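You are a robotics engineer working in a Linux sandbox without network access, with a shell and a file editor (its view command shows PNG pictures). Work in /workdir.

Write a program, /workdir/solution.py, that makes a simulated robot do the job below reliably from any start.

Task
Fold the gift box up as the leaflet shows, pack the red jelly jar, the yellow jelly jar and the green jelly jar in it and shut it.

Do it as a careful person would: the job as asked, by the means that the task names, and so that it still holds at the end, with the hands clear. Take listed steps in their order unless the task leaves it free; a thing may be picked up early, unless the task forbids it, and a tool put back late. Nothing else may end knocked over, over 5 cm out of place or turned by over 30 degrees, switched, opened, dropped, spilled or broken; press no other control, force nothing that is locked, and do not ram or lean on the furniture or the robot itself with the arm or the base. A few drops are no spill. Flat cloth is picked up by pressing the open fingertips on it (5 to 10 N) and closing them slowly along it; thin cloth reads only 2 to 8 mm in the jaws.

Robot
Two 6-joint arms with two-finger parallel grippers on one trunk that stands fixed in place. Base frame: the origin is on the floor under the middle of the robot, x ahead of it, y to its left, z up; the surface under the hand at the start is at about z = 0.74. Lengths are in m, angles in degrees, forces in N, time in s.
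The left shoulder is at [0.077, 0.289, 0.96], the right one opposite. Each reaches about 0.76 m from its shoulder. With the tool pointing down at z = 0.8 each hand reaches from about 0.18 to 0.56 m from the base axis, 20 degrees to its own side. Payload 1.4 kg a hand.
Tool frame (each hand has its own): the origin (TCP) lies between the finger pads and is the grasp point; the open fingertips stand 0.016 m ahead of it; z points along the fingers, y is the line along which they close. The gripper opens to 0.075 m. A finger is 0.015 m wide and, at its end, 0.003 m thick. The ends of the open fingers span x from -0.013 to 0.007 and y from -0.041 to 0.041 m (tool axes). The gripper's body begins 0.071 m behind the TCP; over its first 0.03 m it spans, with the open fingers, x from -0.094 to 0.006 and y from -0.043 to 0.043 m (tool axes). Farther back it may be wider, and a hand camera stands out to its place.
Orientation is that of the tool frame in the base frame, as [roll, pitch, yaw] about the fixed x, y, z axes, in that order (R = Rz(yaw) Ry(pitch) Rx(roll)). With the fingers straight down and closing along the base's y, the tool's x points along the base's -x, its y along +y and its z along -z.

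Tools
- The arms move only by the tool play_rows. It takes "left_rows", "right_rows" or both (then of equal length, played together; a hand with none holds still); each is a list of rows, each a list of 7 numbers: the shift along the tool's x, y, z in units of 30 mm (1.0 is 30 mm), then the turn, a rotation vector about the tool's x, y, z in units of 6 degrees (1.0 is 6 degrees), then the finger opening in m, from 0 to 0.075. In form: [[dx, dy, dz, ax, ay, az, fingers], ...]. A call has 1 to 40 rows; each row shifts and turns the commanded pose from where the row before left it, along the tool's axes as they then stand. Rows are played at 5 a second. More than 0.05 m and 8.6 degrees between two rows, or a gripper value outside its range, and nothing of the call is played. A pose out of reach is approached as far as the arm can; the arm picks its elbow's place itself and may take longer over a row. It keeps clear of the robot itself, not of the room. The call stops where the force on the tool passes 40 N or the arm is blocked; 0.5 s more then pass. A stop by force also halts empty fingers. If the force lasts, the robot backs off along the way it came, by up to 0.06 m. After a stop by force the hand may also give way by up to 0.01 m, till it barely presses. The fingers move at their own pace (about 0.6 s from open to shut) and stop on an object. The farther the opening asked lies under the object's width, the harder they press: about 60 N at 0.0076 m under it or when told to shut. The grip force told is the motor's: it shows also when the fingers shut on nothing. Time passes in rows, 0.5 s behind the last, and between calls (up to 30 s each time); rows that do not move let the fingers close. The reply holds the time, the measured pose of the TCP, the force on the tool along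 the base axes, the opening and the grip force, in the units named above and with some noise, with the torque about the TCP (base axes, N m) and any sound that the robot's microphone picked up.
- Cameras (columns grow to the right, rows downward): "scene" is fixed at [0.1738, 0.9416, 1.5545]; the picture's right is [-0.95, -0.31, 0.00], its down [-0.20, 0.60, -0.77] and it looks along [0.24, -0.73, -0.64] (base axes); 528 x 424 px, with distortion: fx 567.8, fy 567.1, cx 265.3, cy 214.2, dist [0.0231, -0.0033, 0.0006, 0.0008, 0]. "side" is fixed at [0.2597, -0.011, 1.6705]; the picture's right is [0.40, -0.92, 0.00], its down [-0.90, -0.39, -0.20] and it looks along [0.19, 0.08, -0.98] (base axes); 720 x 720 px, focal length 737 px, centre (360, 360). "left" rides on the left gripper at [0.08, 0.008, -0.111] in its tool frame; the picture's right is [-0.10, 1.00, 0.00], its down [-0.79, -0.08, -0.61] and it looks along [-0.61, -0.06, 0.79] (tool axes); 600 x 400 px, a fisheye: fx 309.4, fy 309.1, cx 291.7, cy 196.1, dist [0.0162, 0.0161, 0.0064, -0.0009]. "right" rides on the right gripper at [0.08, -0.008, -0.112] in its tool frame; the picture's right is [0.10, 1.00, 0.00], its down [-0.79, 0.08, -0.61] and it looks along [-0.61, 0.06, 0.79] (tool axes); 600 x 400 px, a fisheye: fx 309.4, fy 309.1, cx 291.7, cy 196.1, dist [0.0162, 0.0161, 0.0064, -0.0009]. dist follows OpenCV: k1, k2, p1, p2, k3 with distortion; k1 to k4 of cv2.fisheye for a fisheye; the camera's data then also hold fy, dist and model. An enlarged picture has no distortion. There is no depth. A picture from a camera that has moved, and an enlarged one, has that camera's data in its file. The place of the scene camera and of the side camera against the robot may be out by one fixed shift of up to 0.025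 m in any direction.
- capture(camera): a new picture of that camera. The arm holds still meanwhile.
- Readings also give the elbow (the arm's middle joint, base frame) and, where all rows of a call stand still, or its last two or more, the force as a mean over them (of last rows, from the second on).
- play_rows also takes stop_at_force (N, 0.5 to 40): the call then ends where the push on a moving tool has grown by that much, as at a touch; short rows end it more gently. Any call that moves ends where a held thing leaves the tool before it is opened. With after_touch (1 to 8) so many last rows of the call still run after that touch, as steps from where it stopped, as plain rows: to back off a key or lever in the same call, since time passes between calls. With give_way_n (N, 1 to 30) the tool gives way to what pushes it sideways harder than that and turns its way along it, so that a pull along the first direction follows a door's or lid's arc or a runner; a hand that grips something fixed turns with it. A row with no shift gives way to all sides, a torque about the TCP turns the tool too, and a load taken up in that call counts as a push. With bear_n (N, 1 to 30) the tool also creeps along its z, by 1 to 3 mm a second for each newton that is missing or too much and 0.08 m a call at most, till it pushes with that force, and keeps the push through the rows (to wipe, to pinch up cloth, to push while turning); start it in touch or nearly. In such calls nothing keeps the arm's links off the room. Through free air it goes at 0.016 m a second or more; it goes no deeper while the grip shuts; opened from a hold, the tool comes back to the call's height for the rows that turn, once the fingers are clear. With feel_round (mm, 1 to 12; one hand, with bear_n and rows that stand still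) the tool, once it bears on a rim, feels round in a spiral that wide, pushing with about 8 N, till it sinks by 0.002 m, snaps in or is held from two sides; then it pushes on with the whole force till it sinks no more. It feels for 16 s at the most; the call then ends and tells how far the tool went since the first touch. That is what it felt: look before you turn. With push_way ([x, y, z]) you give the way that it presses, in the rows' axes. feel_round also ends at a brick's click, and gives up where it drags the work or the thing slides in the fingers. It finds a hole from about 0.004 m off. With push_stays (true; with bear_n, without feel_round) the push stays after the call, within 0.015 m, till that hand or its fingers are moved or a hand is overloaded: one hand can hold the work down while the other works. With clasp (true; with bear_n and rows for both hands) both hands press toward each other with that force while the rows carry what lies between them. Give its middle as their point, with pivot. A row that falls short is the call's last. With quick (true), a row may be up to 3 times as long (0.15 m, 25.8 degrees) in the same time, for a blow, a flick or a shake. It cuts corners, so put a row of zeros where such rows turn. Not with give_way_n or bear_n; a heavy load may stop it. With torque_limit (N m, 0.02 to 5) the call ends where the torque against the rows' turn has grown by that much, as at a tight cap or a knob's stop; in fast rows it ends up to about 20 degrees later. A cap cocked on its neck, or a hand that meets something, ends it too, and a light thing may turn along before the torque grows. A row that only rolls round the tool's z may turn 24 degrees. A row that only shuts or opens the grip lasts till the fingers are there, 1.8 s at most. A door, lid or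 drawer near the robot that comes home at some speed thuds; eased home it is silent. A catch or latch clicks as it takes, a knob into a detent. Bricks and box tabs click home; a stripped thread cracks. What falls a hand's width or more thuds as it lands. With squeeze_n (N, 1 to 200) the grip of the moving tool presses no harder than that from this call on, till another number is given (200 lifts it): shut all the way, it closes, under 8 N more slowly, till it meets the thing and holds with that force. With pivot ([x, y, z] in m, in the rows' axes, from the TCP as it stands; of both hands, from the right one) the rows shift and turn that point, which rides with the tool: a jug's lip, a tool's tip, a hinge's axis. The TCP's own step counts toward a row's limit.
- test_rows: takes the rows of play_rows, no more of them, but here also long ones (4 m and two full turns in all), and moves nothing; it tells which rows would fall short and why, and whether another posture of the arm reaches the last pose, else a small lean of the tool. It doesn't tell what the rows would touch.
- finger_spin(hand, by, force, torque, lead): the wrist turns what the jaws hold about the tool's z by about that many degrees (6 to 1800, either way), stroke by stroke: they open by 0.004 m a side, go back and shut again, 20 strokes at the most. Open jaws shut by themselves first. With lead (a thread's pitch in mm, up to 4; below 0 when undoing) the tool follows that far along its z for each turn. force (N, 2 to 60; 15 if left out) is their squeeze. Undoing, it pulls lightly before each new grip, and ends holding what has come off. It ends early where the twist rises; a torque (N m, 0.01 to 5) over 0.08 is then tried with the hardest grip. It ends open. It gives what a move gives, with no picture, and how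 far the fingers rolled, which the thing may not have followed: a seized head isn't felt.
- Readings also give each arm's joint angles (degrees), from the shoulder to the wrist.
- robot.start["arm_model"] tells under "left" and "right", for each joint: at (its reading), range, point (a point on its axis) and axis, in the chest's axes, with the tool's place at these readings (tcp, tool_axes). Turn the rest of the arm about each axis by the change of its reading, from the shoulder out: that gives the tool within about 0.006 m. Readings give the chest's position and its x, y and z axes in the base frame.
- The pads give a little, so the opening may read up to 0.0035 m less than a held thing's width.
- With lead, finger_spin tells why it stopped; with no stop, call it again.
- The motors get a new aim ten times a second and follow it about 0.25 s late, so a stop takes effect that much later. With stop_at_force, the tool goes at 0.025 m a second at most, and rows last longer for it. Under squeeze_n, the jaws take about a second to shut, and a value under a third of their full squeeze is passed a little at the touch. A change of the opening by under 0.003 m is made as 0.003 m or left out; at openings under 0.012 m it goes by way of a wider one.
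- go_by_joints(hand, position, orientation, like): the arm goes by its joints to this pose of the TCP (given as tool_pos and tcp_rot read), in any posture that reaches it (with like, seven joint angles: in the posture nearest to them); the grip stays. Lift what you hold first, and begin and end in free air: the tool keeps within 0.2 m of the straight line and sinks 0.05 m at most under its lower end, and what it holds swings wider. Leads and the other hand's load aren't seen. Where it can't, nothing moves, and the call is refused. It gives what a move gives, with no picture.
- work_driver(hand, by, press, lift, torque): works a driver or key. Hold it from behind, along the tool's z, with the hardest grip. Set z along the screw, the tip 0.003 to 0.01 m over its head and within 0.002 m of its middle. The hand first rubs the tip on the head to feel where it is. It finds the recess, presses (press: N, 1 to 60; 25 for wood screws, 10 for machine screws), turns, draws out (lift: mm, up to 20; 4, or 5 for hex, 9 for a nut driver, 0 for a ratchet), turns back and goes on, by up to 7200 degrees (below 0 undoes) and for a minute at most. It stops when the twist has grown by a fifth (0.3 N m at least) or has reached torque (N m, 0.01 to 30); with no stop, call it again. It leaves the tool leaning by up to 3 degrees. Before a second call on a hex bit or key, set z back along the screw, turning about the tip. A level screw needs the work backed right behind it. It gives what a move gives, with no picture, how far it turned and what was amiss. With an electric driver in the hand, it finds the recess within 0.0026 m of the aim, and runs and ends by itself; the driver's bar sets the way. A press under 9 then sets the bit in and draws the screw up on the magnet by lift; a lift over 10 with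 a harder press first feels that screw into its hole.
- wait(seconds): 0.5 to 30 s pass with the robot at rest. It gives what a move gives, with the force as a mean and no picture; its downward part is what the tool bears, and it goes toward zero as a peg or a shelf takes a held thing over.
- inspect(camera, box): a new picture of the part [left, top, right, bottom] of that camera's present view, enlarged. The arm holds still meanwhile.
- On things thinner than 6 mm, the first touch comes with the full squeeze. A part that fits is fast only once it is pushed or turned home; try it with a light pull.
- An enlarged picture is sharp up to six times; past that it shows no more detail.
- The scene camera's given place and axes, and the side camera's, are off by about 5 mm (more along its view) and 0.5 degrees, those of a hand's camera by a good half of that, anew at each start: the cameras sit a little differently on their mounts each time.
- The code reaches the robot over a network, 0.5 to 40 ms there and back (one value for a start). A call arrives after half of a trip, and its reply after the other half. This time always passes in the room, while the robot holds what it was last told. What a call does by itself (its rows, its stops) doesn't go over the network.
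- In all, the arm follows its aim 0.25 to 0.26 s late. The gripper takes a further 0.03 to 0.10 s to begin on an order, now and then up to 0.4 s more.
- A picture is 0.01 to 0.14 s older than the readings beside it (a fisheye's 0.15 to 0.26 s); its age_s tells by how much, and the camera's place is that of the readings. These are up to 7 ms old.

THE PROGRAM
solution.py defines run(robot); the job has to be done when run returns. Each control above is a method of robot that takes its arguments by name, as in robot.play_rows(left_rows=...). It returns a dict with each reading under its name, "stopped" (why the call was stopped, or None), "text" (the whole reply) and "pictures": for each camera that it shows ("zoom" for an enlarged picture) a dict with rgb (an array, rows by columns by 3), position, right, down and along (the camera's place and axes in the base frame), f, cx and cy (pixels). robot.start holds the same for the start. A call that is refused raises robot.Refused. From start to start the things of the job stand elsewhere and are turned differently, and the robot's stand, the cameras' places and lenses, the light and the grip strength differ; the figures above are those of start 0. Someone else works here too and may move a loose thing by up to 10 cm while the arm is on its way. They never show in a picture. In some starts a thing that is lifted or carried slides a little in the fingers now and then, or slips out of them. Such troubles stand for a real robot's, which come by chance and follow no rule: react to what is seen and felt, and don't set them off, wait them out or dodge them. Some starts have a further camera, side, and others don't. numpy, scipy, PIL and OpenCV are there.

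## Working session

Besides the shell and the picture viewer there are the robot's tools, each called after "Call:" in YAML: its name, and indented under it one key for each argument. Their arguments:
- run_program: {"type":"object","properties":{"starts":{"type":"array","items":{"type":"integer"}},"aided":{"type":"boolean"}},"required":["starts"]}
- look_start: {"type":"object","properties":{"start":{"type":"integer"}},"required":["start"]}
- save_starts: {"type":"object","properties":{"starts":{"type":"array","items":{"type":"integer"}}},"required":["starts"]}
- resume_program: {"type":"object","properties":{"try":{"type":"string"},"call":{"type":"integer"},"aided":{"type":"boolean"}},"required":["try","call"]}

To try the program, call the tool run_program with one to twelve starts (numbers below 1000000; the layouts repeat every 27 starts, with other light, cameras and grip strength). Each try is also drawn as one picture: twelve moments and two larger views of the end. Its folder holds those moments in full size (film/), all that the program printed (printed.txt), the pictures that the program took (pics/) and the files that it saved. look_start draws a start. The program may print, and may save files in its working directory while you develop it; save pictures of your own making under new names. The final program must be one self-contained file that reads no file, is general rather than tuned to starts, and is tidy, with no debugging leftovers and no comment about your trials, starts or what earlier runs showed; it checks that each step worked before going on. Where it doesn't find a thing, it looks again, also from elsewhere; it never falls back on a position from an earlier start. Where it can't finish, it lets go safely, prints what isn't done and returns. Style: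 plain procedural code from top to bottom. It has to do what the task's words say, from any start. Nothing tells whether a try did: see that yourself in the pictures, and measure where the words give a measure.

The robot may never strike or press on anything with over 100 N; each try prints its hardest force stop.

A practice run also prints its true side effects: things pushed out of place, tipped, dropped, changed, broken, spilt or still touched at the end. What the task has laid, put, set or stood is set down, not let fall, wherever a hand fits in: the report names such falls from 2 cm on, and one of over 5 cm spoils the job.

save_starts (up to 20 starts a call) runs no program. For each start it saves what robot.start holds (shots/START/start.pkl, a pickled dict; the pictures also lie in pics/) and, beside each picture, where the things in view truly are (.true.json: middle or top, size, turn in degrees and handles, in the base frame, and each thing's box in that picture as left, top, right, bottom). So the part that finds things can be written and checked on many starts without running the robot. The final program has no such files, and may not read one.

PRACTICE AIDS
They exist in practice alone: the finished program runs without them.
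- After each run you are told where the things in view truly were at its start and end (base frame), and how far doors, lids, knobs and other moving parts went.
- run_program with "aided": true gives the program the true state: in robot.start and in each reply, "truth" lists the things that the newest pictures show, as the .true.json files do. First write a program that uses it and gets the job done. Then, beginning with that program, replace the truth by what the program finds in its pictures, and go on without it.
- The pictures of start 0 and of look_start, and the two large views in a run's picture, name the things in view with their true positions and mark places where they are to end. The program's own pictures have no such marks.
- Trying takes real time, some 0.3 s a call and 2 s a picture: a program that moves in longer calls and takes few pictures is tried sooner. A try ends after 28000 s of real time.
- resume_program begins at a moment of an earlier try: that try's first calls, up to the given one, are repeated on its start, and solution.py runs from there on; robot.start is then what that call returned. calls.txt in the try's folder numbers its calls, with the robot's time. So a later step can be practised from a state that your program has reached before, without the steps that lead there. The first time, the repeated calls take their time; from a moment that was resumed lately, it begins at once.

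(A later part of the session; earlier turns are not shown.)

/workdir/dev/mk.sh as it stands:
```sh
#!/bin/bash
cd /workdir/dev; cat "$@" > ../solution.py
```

View /tmp/s.jpg

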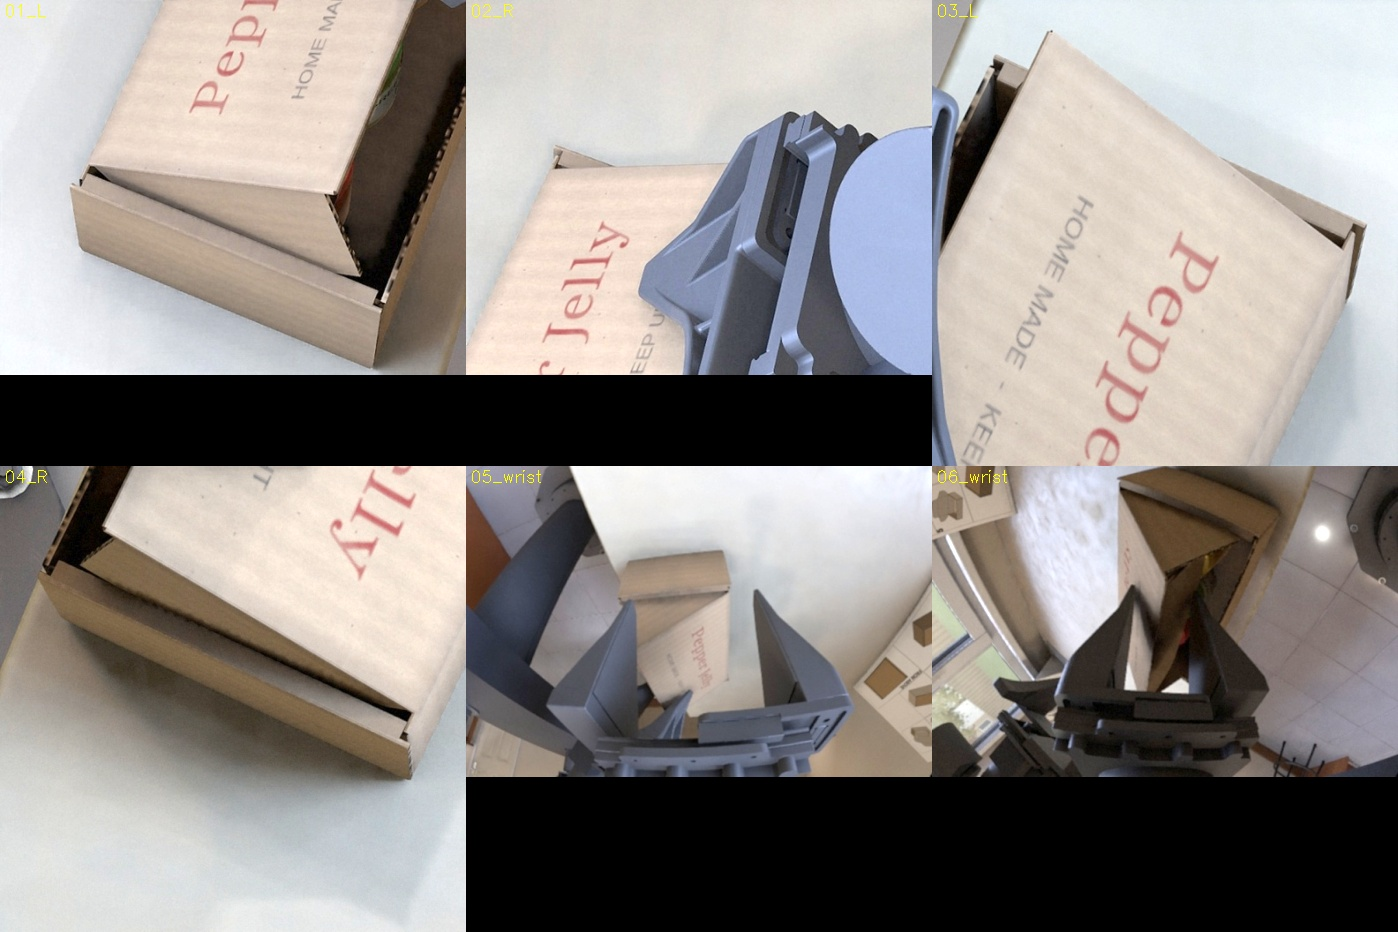

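```bash
cd /workdir; ls; ls src dev; wc -l src/* dev/*; cat mk.sh last.sh v.sh; cat src/a_head.py src/b_arm.py
```

```text
__pycache__
dev
last.sh
m1.py
m2.py
mk.sh
pics
runs
shots
solution.py
src
start0
state
v.sh
dev:
all.py
cam.py
e1.py
e2.py
e3.py
e4.py
e5.py
e6.py
e7.py
e8.py
e9.py
edge0.py
geo.py
kin.py
lib0.py
lib1.py
lib2.py
lib3.py
mk.sh
off.py
pl.py
pl2.py
plan.py
sheet.py
t1.py
t2.py
t3.py
t4.py
t5.py
t6.py
t7.py
t8.py
t9.py

src:
a_head.py
b_arm.py
c_blank.py
d_cam.py
e_cal0.py
g_slide.py
h_fold.py
x_dev.py
   49 src/a_head.py
  242 src/b_arm.py
   64 src/c_blank.py
   51 src/d_cam.py
   99 src/e_cal0.py
   45 src/g_slide.py
   46 src/h_fold.py
   79 src/x_dev.py
    1 dev/all.py
   22 dev/cam.py
   22 dev/e1.py
   25 dev/e2.py
   20 dev/e3.py
   12 dev/e4.py
   25 dev/e5.py
   38 dev/e6.py
   16 dev/e7.py
   19 dev/e8.py
   22 dev/e9.py
   53 dev/edge0.py
   72 dev/geo.py
   51 dev/kin.py
   76 dev/lib0.py
   55 dev/lib1.py
   86 dev/lib2.py
   67 dev/lib3.py
    2 dev/mk.sh
    2 dev/off.py
  141 dev/pl.py
   19 dev/pl2.py
   87 dev/plan.py
   14 dev/sheet.py
   15 dev/t1.py
   36 dev/t2.py
   17 dev/t3.py
   15 dev/t4.py
   40 dev/t5.py
   46 dev/t6.py
   23 dev/t7.py
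   20 dev/t8.py
    7 dev/t9.py
 1841 total
#!/bin/bash
# mk.sh test.py : builds solution.py from src/ and a dev test
cd /workdir; cat src/[a-w]_*.py src/x_dev.py "$@" > solution.py; python3 -m py_compile solution.py
#!/bin/bash
cat $(ls -d /workdir/runs/* | tail -1)/printed.txt
#!/bin/bash
cd /workdir; rm -f /tmp/s.jpg; python3 dev/sheet.py "$@" 2>&1 | tail -1
"""Fold the gift box, pack the three jelly jars and shut it."""
from types import SimpleNamespace

import cv2
import numpy as np
from scipy.optimize import least_squares
from scipy.spatial.transform import Rotation

HANDS = ("left", "right")
SIDE = {"left": 1, "right": -1}
OTHER = {"left": "right", "right": "left"}
TABLE = 0.74
UP = np.array([0, 0, 1.0])
DOWN = np.diag([-1, 1, -1.0])
TIP = np.array([0, 0, 0.015])
WIDE = 0.075

S = SimpleNamespace()


class Trouble(Exception):
    """A step cannot be done."""


def turn(axis, degrees):
    """Rotation matrix about an axis."""
    x, y, z = np.asarray(axis, float) / np.linalg.norm(axis)
    K = np.array([[0, -z, y], [z, 0, -x], [-y, x, 0]])
    a = np.radians(degrees)
    return np.eye(3) + np.sin(a) * K + (1 - np.cos(a)) * K @ K


def rotvec(R):
    return Rotation.from_matrix(R).as_rotvec()


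def rotmat(v):
    return Rotation.from_rotvec(v).as_matrix()


def lean(toward, tilt, spin=0):
    """Tool axes: pointing down with its back at the bearing spin, the tip then swung toward a bearing."""
    a = np.radians(toward)
    return turn([np.sin(a), -np.cos(a), 0], tilt) @ turn(UP, spin) @ DOWN


def wrap(degrees):
    return (degrees + 180) % 360 - 180


# ---------------------------------------------------------------- the arms
LIVE = [0, 1, 3, 4, 5, 6]
MOTOR_GIVE = 1 / np.array([360, 380, 330, 16, 15, 14.0])
GEAR_GIVE = 1 / np.array([1400, 1400, 1400, 130, 130, 130.0])
FRICTION_LAG = np.radians([0.17, 0.19, 0.34, 0.55, 0.4, 0.5])


def make_arm(start, hand):
    m = start["arm_model"][hand]
    C, origin = np.array(start["chest axes"]).T, np.array(start["chest position"])
    axis = np.array(m["axis"])[LIVE] @ C.T
    axis /= np.linalg.norm(axis, axis=1)[:, None]
    U, _, V = np.linalg.svd(C @ np.array(m["tool_axes"]).T)
    K = np.array([np.cross(np.eye(3), a) for a in axis])
    return SimpleNamespace(
        at=np.radians(m["at"])[LIVE], range=np.radians(m["range"])[LIVE] + [0.03, -0.03], axis=axis, K=K, KK=K @ K,
        point=np.array(m["point"])[LIVE] @ C.T + origin, tcp=C @ m["tcp"] + origin, R=U @ V,
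        offset=np.zeros(6), shift=np.zeros(3), mount=np.zeros(6), sag=np.zeros(6), slide=np.zeros(6))


def forward(arm, q):
    """Tool place, tool axes, joint points and joint axes at the joint angles q."""
    d = (q - arm.at)[:, None, None]
    steps = np.eye(3) + np.sin(d) * arm.K + (1 - np.cos(d)) * arm.KK
    R, t = np.eye(3), np.zeros(3)
    points, axes = np.empty((6, 3)), np.empty((6, 3))
    for i, Q in enumerate(steps):
        points[i], axes[i] = R @ arm.point[i] + t, R @ arm.axis[i]
        R = R @ Q
        t = points[i] - R @ arm.point[i]
    return R @ arm.tcp + t, R @ arm.R, points, axes


def jacobian(p, points, axes):
    return np.vstack([np.cross(axes, p - points).T, axes.T])


def inverse(arm, p, R, q, offset=0):
    """Joint angles for a tool pose, from the guess q, and how far they miss it."""
    for _ in range(40):
        p1, R1, points, axes = forward(arm, q + offset)
        error = np.r_[p - p1, 0.2 * rotvec(R @ R1.T)]
        if np.linalg.norm(error) < 2e-5:
            break
        J = jacobian(p1, points, axes)
        J[3:] *= 0.2
        step = np.linalg.solve(J.T @ J + 1e-5 * np.eye(6), J.T @ error)
        q = np.clip(q + step * min(1, 0.4 / np.abs(step).max()), *arm.range.T)
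    return q, np.linalg.norm(error)


def read_pose(hand):
    r = S.reading
    return np.array(r[hand + "_tool_pos"]), Rotation.from_euler("xyz", r[hand + "_tcp_rot"], degrees=True).as_matrix()


def read_joints(hand):
    return inverse(S.arm[hand], *read_pose(hand), np.radians(S.reading[hand + "_joint angles"])[LIVE])[0]


def where(hand, point=TIP):
    """Calibrated place of a point of the tool, and the tool's axes."""
    arm, q = S.arm[hand], read_joints(hand)
    yielded = (q - arm.goal[:6]) / MOTOR_GIVE * GEAR_GIVE
    p, R = forward(arm, q + yielded + arm.offset)[:2]
    return p + arm.shift + R @ point, R


def force(hand):
    return np.array(S.reading[hand + "_ft_force"])


def opening(hand):
    return S.reading[hand + "_opening"]


def aim(hand, place, R, gap=0.0, push=(0, 0, 0), point=TIP):
    """Waypoint (six joints and the gap) at which a point of the tool lies at place and pushes with push."""
    arm = S.arm[hand]
    p = place - R @ point - arm.shift
    q, miss = inverse(arm, p, R, arm.goal[:6], arm.offset)
    if miss > 0.001:
        q, miss = inverse(arm, p, R, arm.at, arm.offset)
    if miss > 0.001:
        raise Trouble("the %s hand cannot reach %s" % (hand, np.round(place, 3)))
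    _, _, points, axes = forward(arm, q + arm.offset)
    torque = np.cross(axes, place - arm.shift - points) @ push
    return np.r_[np.clip(q + torque * (MOTOR_GIVE + GEAR_GIVE), *arm.range.T), gap]


def via(hand, place, R, gap=0.0, point=TIP):
    """Waypoint in free air: where the pose is out of reach, the tool turns as much as it must."""
    arm = S.arm[hand]
    try:
        return aim(hand, place, R, gap, point=point)
    except Trouble:
        def misfit(q):
            p, Q = forward(arm, q + arm.offset)[:2]
            return np.r_[p + arm.shift + Q @ point - place, 0.02 * rotvec(Q @ R.T)]

        low, high = (arm.range + [0.05, -0.05]).T
        low[2] += 0.2
        return np.r_[least_squares(misfit, np.clip(arm.goal[:6], low, high), bounds=(low, high)).x, gap]


def goal_pose(hand, point=TIP):
    """Where the last waypoint puts a point of the tool if nothing pushes on it."""
    arm = S.arm[hand]
    p, R = forward(arm, arm.goal[:6] + arm.offset)[:2]
    return p + arm.shift + R @ point, R


def take_reading_as_goal(hand):
    arm = S.arm[hand]
    arm.sent = read_pose(hand)
    arm.goal = np.r_[read_joints(hand), arm.goal[6]]


def play(paths, step=0.03, hold=0, **options):
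    """Move one or both hands through lists of waypoints, step metres a row at most. False after a stop."""
    count = max(len(p) for p in paths.values())
    paths = {h: [S.arm[h].goal, *p, *[p[-1]] * (count - len(p))] for h, p in paths.items()}
    fine = {h: [] for h in paths}
    for i in range(count):
        rows = 1
        for h, p in paths.items():
            poses = [forward(S.arm[h], q)[:2] for q in np.linspace(p[i][:6], p[i + 1][:6], 4)]
            for (p0, R0), (p1, R1) in zip(poses, poses[1:]):
                swing = np.degrees(np.linalg.norm(rotvec(R0.T @ R1)))
                rows = max(rows, 3 * np.linalg.norm(p1 - p0) / step, 3 * swing / min(7.2, 700 * step))
        for h, p in paths.items():
            fine[h] += list(np.linspace(p[i], p[i + 1], int(np.ceil(rows)) + 1)[1:])
    fine = {h: p + [p[-1]] * hold for h, p in fine.items()}
    for first in range(0, max(len(p) for p in fine.values()), 40):
        rows = {h + "_rows": [next_row(S.arm[h], w) for w in p[first:first + 40]] for h, p in fine.items()}
        S.reading = S.robot.play_rows(**rows, **options)
        S.clicks += "click" in S.reading["text"]
        if S.reading["stopped"] or "out of reach" in S.reading["text"] or "would meet" in S.reading["text"]:
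            for h in paths:
                take_reading_as_goal(h)
            return False
    return True


def next_row(arm, waypoint):
    """The row that leads to a waypoint, allowing for the sag and the friction of the joints."""
    arm.slide = np.clip(arm.slide + (waypoint - arm.goal)[:6] / np.radians(0.5), -1, 1)
    p, R = forward(arm, waypoint[:6] - arm.sag + arm.slide * FRICTION_LAG)[:2]
    p0, R0 = arm.sent
    arm.goal, arm.sent = waypoint, (p, R)
    row = np.r_[R0.T @ (p - p0) / 0.03, np.degrees(rotvec(R0.T @ R)) / 6, np.clip(waypoint[6], 0, WIDE)]
    return row.tolist()


def learn_sag(hand, share=0.7):
    """With the hand at rest in free air: note how far its joints stand off their goal."""
    arm = S.arm[hand]
    arm.sag = np.clip(arm.sag + share * (read_joints(hand) - arm.goal[:6]), -0.03, 0.03)


def blend(A, B, share):
    return A @ rotmat(rotvec(A.T @ B) * np.clip(share, 0, 1))


def line(hand, place, R=None, gap=None, push=(0, 0, 0), point=TIP, start=None):
    """Waypoints along a straight line from the present goal, or from the pose start."""
    p0, R0 = start or goal_pose(hand, point)
    R = R0 if R is None else R
    gap = S.arm[hand].goal[6] if gap is None else gap
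    swing = rotvec(R0.T @ R)
    count = int(max(np.linalg.norm(place - p0) / 0.04, np.linalg.norm(swing) / 0.24)) + 1
    return [aim(hand, p0 + (place - p0) * t, R0 @ rotmat(swing * t), gap, push, point)
            for t in np.arange(1, count + 1) / count]


def move(hand, place, R=None, gap=None, push=(0, 0, 0), point=TIP, **options):
    return play({hand: line(hand, place, R, gap, push, point)}, **options)


def grip(hand, gap, hold=3, **options):
    return play({hand: [np.r_[S.arm[hand].goal[:6], gap]]}, hold=hold, **options)


def finger(R, gap, facing):
    """Tool point at the tip of the finger whose pad faces the given way."""
    return TIP - [0, np.sign(R[:, 1] @ facing) * gap / 2, 0]


def corner(R, way):
    """Tool point of the closed fingertips that leads when they go the given way."""
    return TIP + np.clip(4 * (way @ R), -1, 1) * [0.006, 0.0027, 0]


def hover(targets, gap=0.0, height=0.06):
    """Bring hands to just over their targets (place, axes, tool point), by way of a point higher up."""
    play({h: [via(h, p + height * UP, R, gap, point)] for h, (p, R, point) in targets.items()}, step=0.04)
    play({h: line(h, p + 0.005 * UP, R, point=point) for h, (p, R, point) in targets.items()}, step=0.025)
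    for h in targets:
        learn_sag(h)


def land(hand, place, R, point=TIP):
    """Lower a point of the tool until it is felt to touch; gives where it does."""
    gap, free = S.arm[hand].goal[6], force(hand)[2]
    for depth in (0.002, 0.0045, 0.007, 0.01):
        play({hand: [aim(hand, place - depth * UP, R, gap, point=point)]}, step=0.005)
        touched = where(hand, point)[0]
        short = touched[2] - place[2] + depth
        if short > (0.0012 if force(hand)[2] - free > 2.5 else 0.0035):
            return touched
    raise Trouble("the %s hand finds nothing to press on" % hand)


def park_pose(hand):
    return np.array([0.27, 0.40 * SIDE[hand], 0.99]), DOWN


def reset_command(hand):
    """Go to the parking place by the joints, so that the commanded pose is known exactly."""
    arm = S.arm[hand]
    p, R = park_pose(hand)
    q = inverse(arm, p, R, arm.at)[0]
    S.reading = S.robot.go_by_joints(hand=hand, position=p.tolist(), orientation=[180, 0, 180],
                                     like=np.insert(np.degrees(q), 2, 0).tolist())
    arm.goal, arm.sent = np.r_[q, arm.goal[6]], (p, R)


def park(*hands):
    return play({h: [via(h, *park_pose(h), point=np.zeros(3))] for h in hands}, step=0.04)


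def wake(robot):
    S.robot, S.reading, S.clicks = robot, robot.start, 0
    S.arm = {h: make_arm(robot.start, h) for h in HANDS}
    for h in HANDS:
        S.arm[h].goal = np.r_[np.zeros(6), opening(h)]
        take_reading_as_goal(h)
    park(*HANDS)
    for h in HANDS:
        reset_command(h)
```

```bash
cd /workdir; cat src/c_blank.py src/d_cam.py src/e_cal0.py src/g_slide.py src/h_fold.py
```

```text
# ---------------------------------------------------------------- the blank
# In mm, from the middle of the base: x along the long walls, y toward the lid, z up from the table.
CARD = 1.6
EAR = [(88.5, 53), (131.4, 53), (135.4, 56.6), (135.4, 91), (110.5, 105.5), (88.5, 107)]
WING = [(82.6, 110.8), (91, 111.8), (99.3, 115.2), (107.6, 120.8), (115.7, 128.4), (124, 139.7),
        (132.4, 152), (132.4, 185.3), (82.6, 203)]
TUCK = [(79.3, 208.7), (79.3, 239), (77.3, 248.5), (73, 254), (66.7, 258.3), (58, 260.2)]


def make_panels():
    """For each panel: its parent, a point and the axis of its crease, and its outline."""
    panels = {
        "base": (None, None, None, [(-90.8, -51), (90.8, -51), (90.8, 51), (-90.8, 51)]),
        "front": ("base", (0, -51), (-1, 0), [(-88.8, -108.3), (88.8, -108.3), (88.8, -51), (-88.8, -51)]),
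        "back": ("base", (0, 51), (1, 0), [(-88.8, 51), (88.8, 51), (88.8, 109.1), (-88.8, 109.1)]),
        "lid": ("back", (0, 109.1), (1, 0), [(-83, 109.1), (83, 109.1), (83, 208.7), (-83, 208.7)]),
        "tuck": ("lid", (0, 208.7), (1, 0), TUCK + [(-x, y) for x, y in TUCK[::-1]]),
    }
    for s, end in ((1, "+"), (-1, "-")):
        for name, parent, crease, outline in (
                ("front ear", "front", 88.5, [(x, -y) for x, y in EAR]),
                ("back ear", "back", 88.5, EAR),
                ("wing", "lid", 82.6, WING),
                ("outer", "base", 90.8, [(90.8, -51.8), (148.8, -51.8), (148.8, 51.8), (90.8, 51.8)]),
                ("top", "outer" + end, 148.8, [(148.8, -48.6), (153.7, -48.4), (153.7, 48.4), (148.8, 48.6)]),
                ("inner", "top" + end, 153.7, [(153.7, -48.4), (210.3, -45.5), (210.3, 45.5), (153.7, 48.4)])):
            panels[name + end] = (parent, (s * crease, 0), (0, -s), [(s * x, y) for x, y in outline])
    return panels


PANELS = make_panels()


def panel_frames(angles):
    """For each panel (R, t): where a point (x, y, height over the card's middle) of the flat blank goes."""
    frames = {"base": (np.eye(3), np.array([0, 0, CARD / 2]))}
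    for name, (parent, point, axis, _) in PANELS.items():
        if parent:
            R, t = frames[parent]
            p = np.array([*point, 0.0])
            turned = R @ turn([*axis, 0], angles.get(name, 0))
            frames[name] = turned, t + (R - turned) @ p
    return frames


def box_axes():
    return turn(UP, S.yaw)


def on_box(x, y, z=0.0):
    """A point of the box (mm) in the robot's frame (m)."""
    return np.array([*S.centre, TABLE]) + box_axes() @ [x, y, z] / 1000


def in_box(place):
    return box_axes().T @ (place - [*S.centre, TABLE]) * 1000


def on_panel(name, point, angles=None):
    """A point of a panel in the robot's frame, and the panel's axes, with some crease angles replaced."""
    R, t = panel_frames({**S.angle, **(angles or {})})[name]
    return on_box(*(R @ point + t)), box_axes() @ R


# ---------------------------------------------------------------- cameras
def project(cam, P):
    """Pixels of the points P (..., 3), and their depth."""
    d = np.asarray(P) - cam["position"]
    x, y, z = d @ cam["right"], d @ cam["down"], d @ cam["along"]
    if cam.get("model") == "fisheye":
        r = np.hypot(x, y) + 1e-12
        t = np.arctan2(r, z)
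        k = cam["dist"]
        s = t * (1 + t**2 * (k[0] + t**2 * (k[1] + t**2 * (k[2] + t**2 * k[3])))) / r
        x, y = x * s, y * s
    else:
        x, y = x / np.maximum(z, 1e-3), y / np.maximum(z, 1e-3)
        if cam.get("model") == "radial":
            k = cam["dist"]
            r2 = np.minimum(x * x + y * y, 1.5)
            s = 1 + r2 * (k[0] + r2 * (k[1] + r2 * k[4]))
            x, y = (x * s + 2 * k[2] * x * y + k[3] * (r2 + 2 * x * x),
                    y * s + 2 * k[3] * x * y + k[2] * (r2 + 2 * y * y))
    return np.stack([cam["cx"] + cam["f"] * x, cam["cy"] + cam.get("fy", cam["f"]) * y], -1), z


def camera_axes(cam):
    return np.stack([cam["right"], cam["down"], cam["along"]], 1)


def placed(cam, position, axes):
    return {**cam, "position": position, "right": axes[:, 0], "down": axes[:, 1], "along": axes[:, 2]}


def nudged(cam, x):
    """The camera shifted by x[:3] and turned by x[3:]."""
    return placed(cam, cam["position"] + x[:3], rotmat(x[3:6]) @ camera_axes(cam))


def wrist_camera(arm, q, seat, offset, shift, mount):
    """Place and axes of a wrist camera for the joint readings q and a calibration."""
    p, R = forward(arm, q + offset)[:2]
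    return p + shift + R @ (seat[0] + mount[:3]), R @ rotmat(mount[3:]) @ seat[1]


def wrist_picture(hand):
    """A picture of a wrist camera, placed by the calibration."""
    arm = S.arm[hand]
    cam = S.robot.capture(camera=hand)["pictures"][hand]
    p, R = read_pose(hand)
    seat = R.T @ (cam["position"] - p), R.T @ camera_axes(cam)
    q = read_joints(hand)
    return {**placed(cam, *wrist_camera(arm, q, seat, arm.offset, arm.shift, arm.mount)), "q": q, "seat": seat}

def rim_samples(step=5.0):
    out=[]
    polys={n:np.array(p[3],'f') for n,p in PANELS.items()}
    for n,o in polys.items():
        m=o.mean(0)
        for a,b in zip(o,np.roll(o,-1,0)):
            L=np.linalg.norm(b-a); t=(b-a)/L; nn=np.array([-t[1],t[0]]); nn*=np.sign(nn@(m-a))
            k=max(1,int(L/step))
            for u in (np.arange(k)+.5)/k:
                p=a+(b-a)*u; q=p-nn*4
                if any(cv2.pointPolygonTest(v,(float(q[0]),float(q[1])),False)>=0 for v in polys.values()): continue
                if abs(p[0])<14 and p[1]<-100 or abs(p[1])<12 and abs(p[0])>205: continue
                out.append(np.r_[p,t,nn])
    return np.array(out)
RIM=rim_samples()
def feat(rgb):
    f=cv2.GaussianBlur(rgb.astype('f'),(0,0),0.8)+4
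    l=np.log(f)
    return np.dstack([l[...,0]-0.5*l[...,1]-0.5*l[...,2],l.mean(2)])
def fit_cam(cam,c,Rb):
    F=feat(cam['rgb']); H,Wd=F.shape[:2]
    X=lambda p,z=1.2: c+np.c_[p,np.full(len(p),z)]@Rb.T/1000
    P=X(RIM[:,:2]); x=np.zeros(6); prior=np.diag(1/np.array([.01]*3+[.05]*3)**2)
    for L,sigs in ((24,(12,8,5,3)),(8,(3,2,1.2)),(4,(1.2,.8,.8))):
        cm=nudged(cam,x); u,z=project(cm,P); t=project(cm,X(RIM[:,:2]+RIM[:,2:4]))[0]-u; t/=np.linalg.norm(t,axis=1)[:,None]
        n=np.c_[-t[:,1],t[:,0]]; n*=np.sign(((project(cm,X(RIM[:,:2]+RIM[:,4:6]))[0]-u)*n).sum(1))[:,None]
        s=np.arange(-L-2,L+2.1,0.5)
        U=(u[:,None]+n[:,None]*s[None,:,None]).astype('f')
        prof=sum(cv2.remap(F,U+(t*k).astype('f')[:,None],None,cv2.INTER_LINEAR,borderMode=cv2.BORDER_REPLICATE) for k in(-2,0,2))/3
        sc=np.clip((prof[:,6:,0]-prof[:,:-6,0])/0.08,0,2)*(np.abs(prof[:,6:,1]-prof[:,:-6,1])<0.7); s=s[3:-3]
        ok=(u[:,0]>4)&(u[:,0]<Wd-4)&(u[:,1]>4)&(u[:,1]<H-4)&(z>0.03)
        if cam.get('model')=='fisheye': ok&=~((u[:,1]>150)&(np.abs(u[:,0]-295)<20+(u[:,1]-150)*0.7))
        J=np.stack([((project(nudged(cam,x+e*1e-4),P)[0]-u)*n).sum(1)/1e-4 for e in np.eye(6)],1)[ok]; sc=sc[ok]**3
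        dx=np.zeros(6)
        for sg in sigs:
            for _ in range(4):
                d=J@dx; w=sc*np.exp(-.5*((s-d[:,None])/sg)**2); m=(w@s)/(w.sum(1)+1e-9); ww=w.sum(1)/(w.sum(1)+1.0)
                Hs=J.T@(J*ww[:,None])/sg**2/4
                dx=np.linalg.solve(Hs+prior,J.T@(ww*m)/sg**2/4-prior@x)
        x=x+dx
    return x,Hs,ww.sum(),np.sqrt((ww*(m-J@dx)**2).sum()/ww.sum())

CALIBRATION_SPREAD = np.r_[0.01, 0.01, 0.01, 0.05, 0.05, 0.05, [0.015] * 3, [0.004] * 3, [0.005] * 3]


def survey_poses(hand, count):
    """Varied reachable poses from which the wrist camera sees the flat blank."""
    arm, side, poses = S.arm[hand], SIDE[hand], []
    rng = np.random.default_rng(1)
    camera = np.array([0.08, 0, -0.111])
    for _ in range(3000):
        toward = rng.uniform(-180, 180) if len(poses) % 2 else -side * rng.uniform(0, 100)
        R = lean(toward, rng.uniform(0, 50), -side * rng.uniform(-40, 110))
        sight = R @ [-0.45, 0, 0.89]
        p = on_box(rng.uniform(-100, 100), rng.uniform(-60, 100)) - sight * rng.uniform(0.22, 0.34) - R @ camera
        if p[2] < 0.85 or sight[2] > -0.6 or min((p + R @ camera)[0], (p - 0.22 * R[:, 2])[0]) < 0.22 \
                or side * p[1] < -0.15:
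            continue
        q, miss = inverse(arm, p, R, arm.at)
        if miss < 1e-4 and np.minimum(q - arm.range[:, 0], arm.range[:, 1] - q).min() > 0.15:
            poses.append(q)
        if len(poses) == count:
            break
    ordered = [arm.goal[:6]]
    while poses:
        ordered.append(poses.pop(int(np.argmin([np.abs(q - ordered[-1]).max() for q in poses]))))
    return ordered[1:]


def fit_arm(arm, views):
    """Joint offsets, base shift and camera mount that explain the camera poses seen."""
    def misfit(x):
        out = [x / CALIBRATION_SPREAD]
        for cam, weight in views:
            p, R = wrist_camera(arm, cam["q"], cam["seat"], x[:6], x[6:9], x[9:])
            out.append(weight @ np.r_[p - cam["position"], rotvec(R @ camera_axes(cam).T)])
        return np.concatenate(out)

    fit = least_squares(misfit, np.r_[arm.offset, arm.shift, arm.mount], x_scale=CALIBRATION_SPREAD,
                        loss="soft_l1", f_scale=2.0)
    arm.offset, arm.shift, arm.mount = fit.x[:6], fit.x[6:9], fit.x[9:]
    return np.sqrt(np.mean(fit.fun[15:] ** 2))


def calibrate(hand):
    arm, views = S.arm[hand], []
    for q in survey_poses(hand, 14):
        play({hand: [np.r_[q, 0.0]]}, step=0.04, hold=2)
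        learn_sag(hand, 0.3)
        cam = wrist_picture(hand)
        x, H, n, rms = fit_cam(cam, on_box(0, 0), box_axes())
        cover = np.linalg.inv(H + np.eye(6)) + np.diag([0.0007] * 3 + [0.0025] * 3) ** 2
        if n > 40:
            views.append((nudged(cam, x), np.linalg.cholesky(np.linalg.inv(cover)).T))
            r = fit_arm(arm, views)
            print(hand, np.round(x[:3] * 1000, 1), np.round(np.degrees(x[3:]), 2), int(n), round(rms, 2), round(r, 2))
    print(hand, np.degrees(arm.offset), arm.shift * 1000, arm.mount[:3] * 1000, np.degrees(arm.mount[3:]))
    arm.views = [({k: v for k, v in c.items() if k != 'rgb'}, w) for c, w in views]
    park(hand)

# ---------------------------------------------------------------- sliding the flat blank over the table
HUB = (0, 45)
TURNING_PLACE = np.array([0.42, 0.04])


def drag(tracks):
    """Press closed fingertips on the card, each right under its wrist, and lead them along their tracks."""
    axes = {h: lean(-25 * SIDE[h], 12, -25 * SIDE[h]) for h in tracks}
    points = {h: corner(axes[h], -UP) for h in tracks}
    hover({h: (t[0], axes[h], points[h]) for h, t in tracks.items()})
    press, ways, ends, pulls = -10 * UP, {}, {}, {}
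    for h, t in tracks.items():
        t = t + land(h, t[0], axes[h], points[h]) - t[0]
        heading = np.gradient(t, axis=0)
        heading /= np.linalg.norm(heading, axis=1)[:, None] + 0.0003
        ways[h] = [aim(h, p, axes[h], 0, press + 5.5 * d, points[h]) for p, d in zip(t, heading)]
        ends[h], pulls[h] = t[-1], press + 5.5 * heading[-1]
    play(ways, step=0.012)
    extra = {h: np.zeros(3) for h in tracks}
    for _ in range(3):
        lag = {h: (ends[h] - where(h, points[h])[0]) * [1, 1, 0] for h in tracks}
        print('   lag', {h: np.round(v * 1000, 1) for h, v in lag.items()}, {h: force(h) for h in tracks})
        if max(np.linalg.norm(v) for v in lag.values()) < 0.002:
            break
        extra = {h: np.clip(extra[h] + lag[h], -0.02, 0.02) for h in tracks}
        play({h: [aim(h, ends[h] + extra[h], axes[h], 0, pulls[h], points[h])] for h in tracks}, step=0.008)
    ends = {h: where(h, points[h])[0] for h in tracks}
    play({h: [aim(h, p, axes[h], 0, press, points[h]), aim(h, p + 0.006 * UP, axes[h], point=points[h])]
          for h, p in ends.items()}, step=0.012)
    play({h: line(h, p + 0.06 * UP) for h, p in ends.items()})


def slide_once(hub, yaw):
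    """One stroke that takes the blank toward a pose: one hand from afar, both hands near by."""
    here = on_box(*HUB, CARD)
    shift = np.r_[hub - here[:2], 0]
    if np.linalg.norm(shift) > 0.05:
        start = on_box(0, 0, CARD)
        drag({"left" if start[1] + shift[1] / 2 > 0 else "right": np.linspace(start, start + shift, 8)})
        return
    swing = np.clip(wrap(yaw - S.yaw) * 1.15, -64, 64)
    steps = np.linspace(0, 1, 4 + int(abs(swing) / 8))
    drag({h: np.array([here + shift * t + turn(UP, swing * (t - 0.5)) @ [0, 0.095 * SIDE[h], 0] for t in steps])
          for h in HANDS})

# ---------------------------------------------------------------- folding
def crimp(hand, crease, outward, width, roll):
    """Start a flap that lies flat: one fingertip presses behind its crease, the other takes its edge and rolls it up."""
    gap = min(WIDE, width + 0.018)
    axis = np.cross(outward, UP)
    flat = lean(0, 0, wrap(2 * np.degrees(np.arctan2(axis[1], axis[0]))) / 2)
    inner = finger(flat, gap + 0.002, outward)
    R = turn(axis, -np.degrees(CARD / 1000 / gap)) @ flat
    place = crease - 0.008 * outward
    hover({hand: (place, R, inner)}, gap)
    place = land(hand, place, R, inner)
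    load = inner * [1, 0.5, 1]
    play({hand: [aim(hand, place + R @ (load - inner), R, gap, -23 * UP, load)]}, step=0.004)
    grip(hand, width - 0.004, hold=6, squeeze_n=12)
    inner = finger(flat, opening(hand) + 0.002, outward)
    place = where(hand, inner)[0]
    play({hand: [aim(hand, place, turn(axis, a) @ flat, width - 0.004, -23 * UP, inner)
                 for a in np.linspace(0, roll, 7)]})
    R = turn(axis, roll) @ flat
    grip(hand, WIDE, hold=2)
    play({hand: [aim(hand, place, R, WIDE, point=inner), aim(hand, place + 0.07 * UP, R, WIDE, point=inner)]}, step=0.02)


def hold_down(hand, x, y, R, newtons):
    """Press the base on the table with the closed fingertips."""
    point, place = corner(R, -UP), on_box(x, y, CARD)
    hover({hand: (place, R, point)})
    place = land(hand, place, R, point)
    play({hand: [aim(hand, place, R, 0, -newtons * UP, point)]}, step=0.008)
    return place, R, point


def let_go(hand, held):
    """Take the holding fingertips off the base and draw them back along their own line."""
    place, R, point = held
    clear = place + 0.004 * UP
    play({hand: [aim(hand, place, R, point=point), aim(hand, clear, R, point=point)]}, step=0.012)
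    move(hand, clear - 0.13 * R[:, 2], point=point)


def pushing(hand, R, panel, x, y, angles, newtons, along=0.0):
    """Waypoint at which the closed fingertips push on the outer face of a panel, and along it toward its crease."""
    place, Q = on_panel(panel, [x, y, -CARD / 2], angles)
    toward_crease = Q @ np.cross([*PANELS[panel][2], 0], UP)
    return aim(hand, place, R, 0, newtons * Q[:, 2] + along * toward_crease, corner(R, Q[:, 2]))
```

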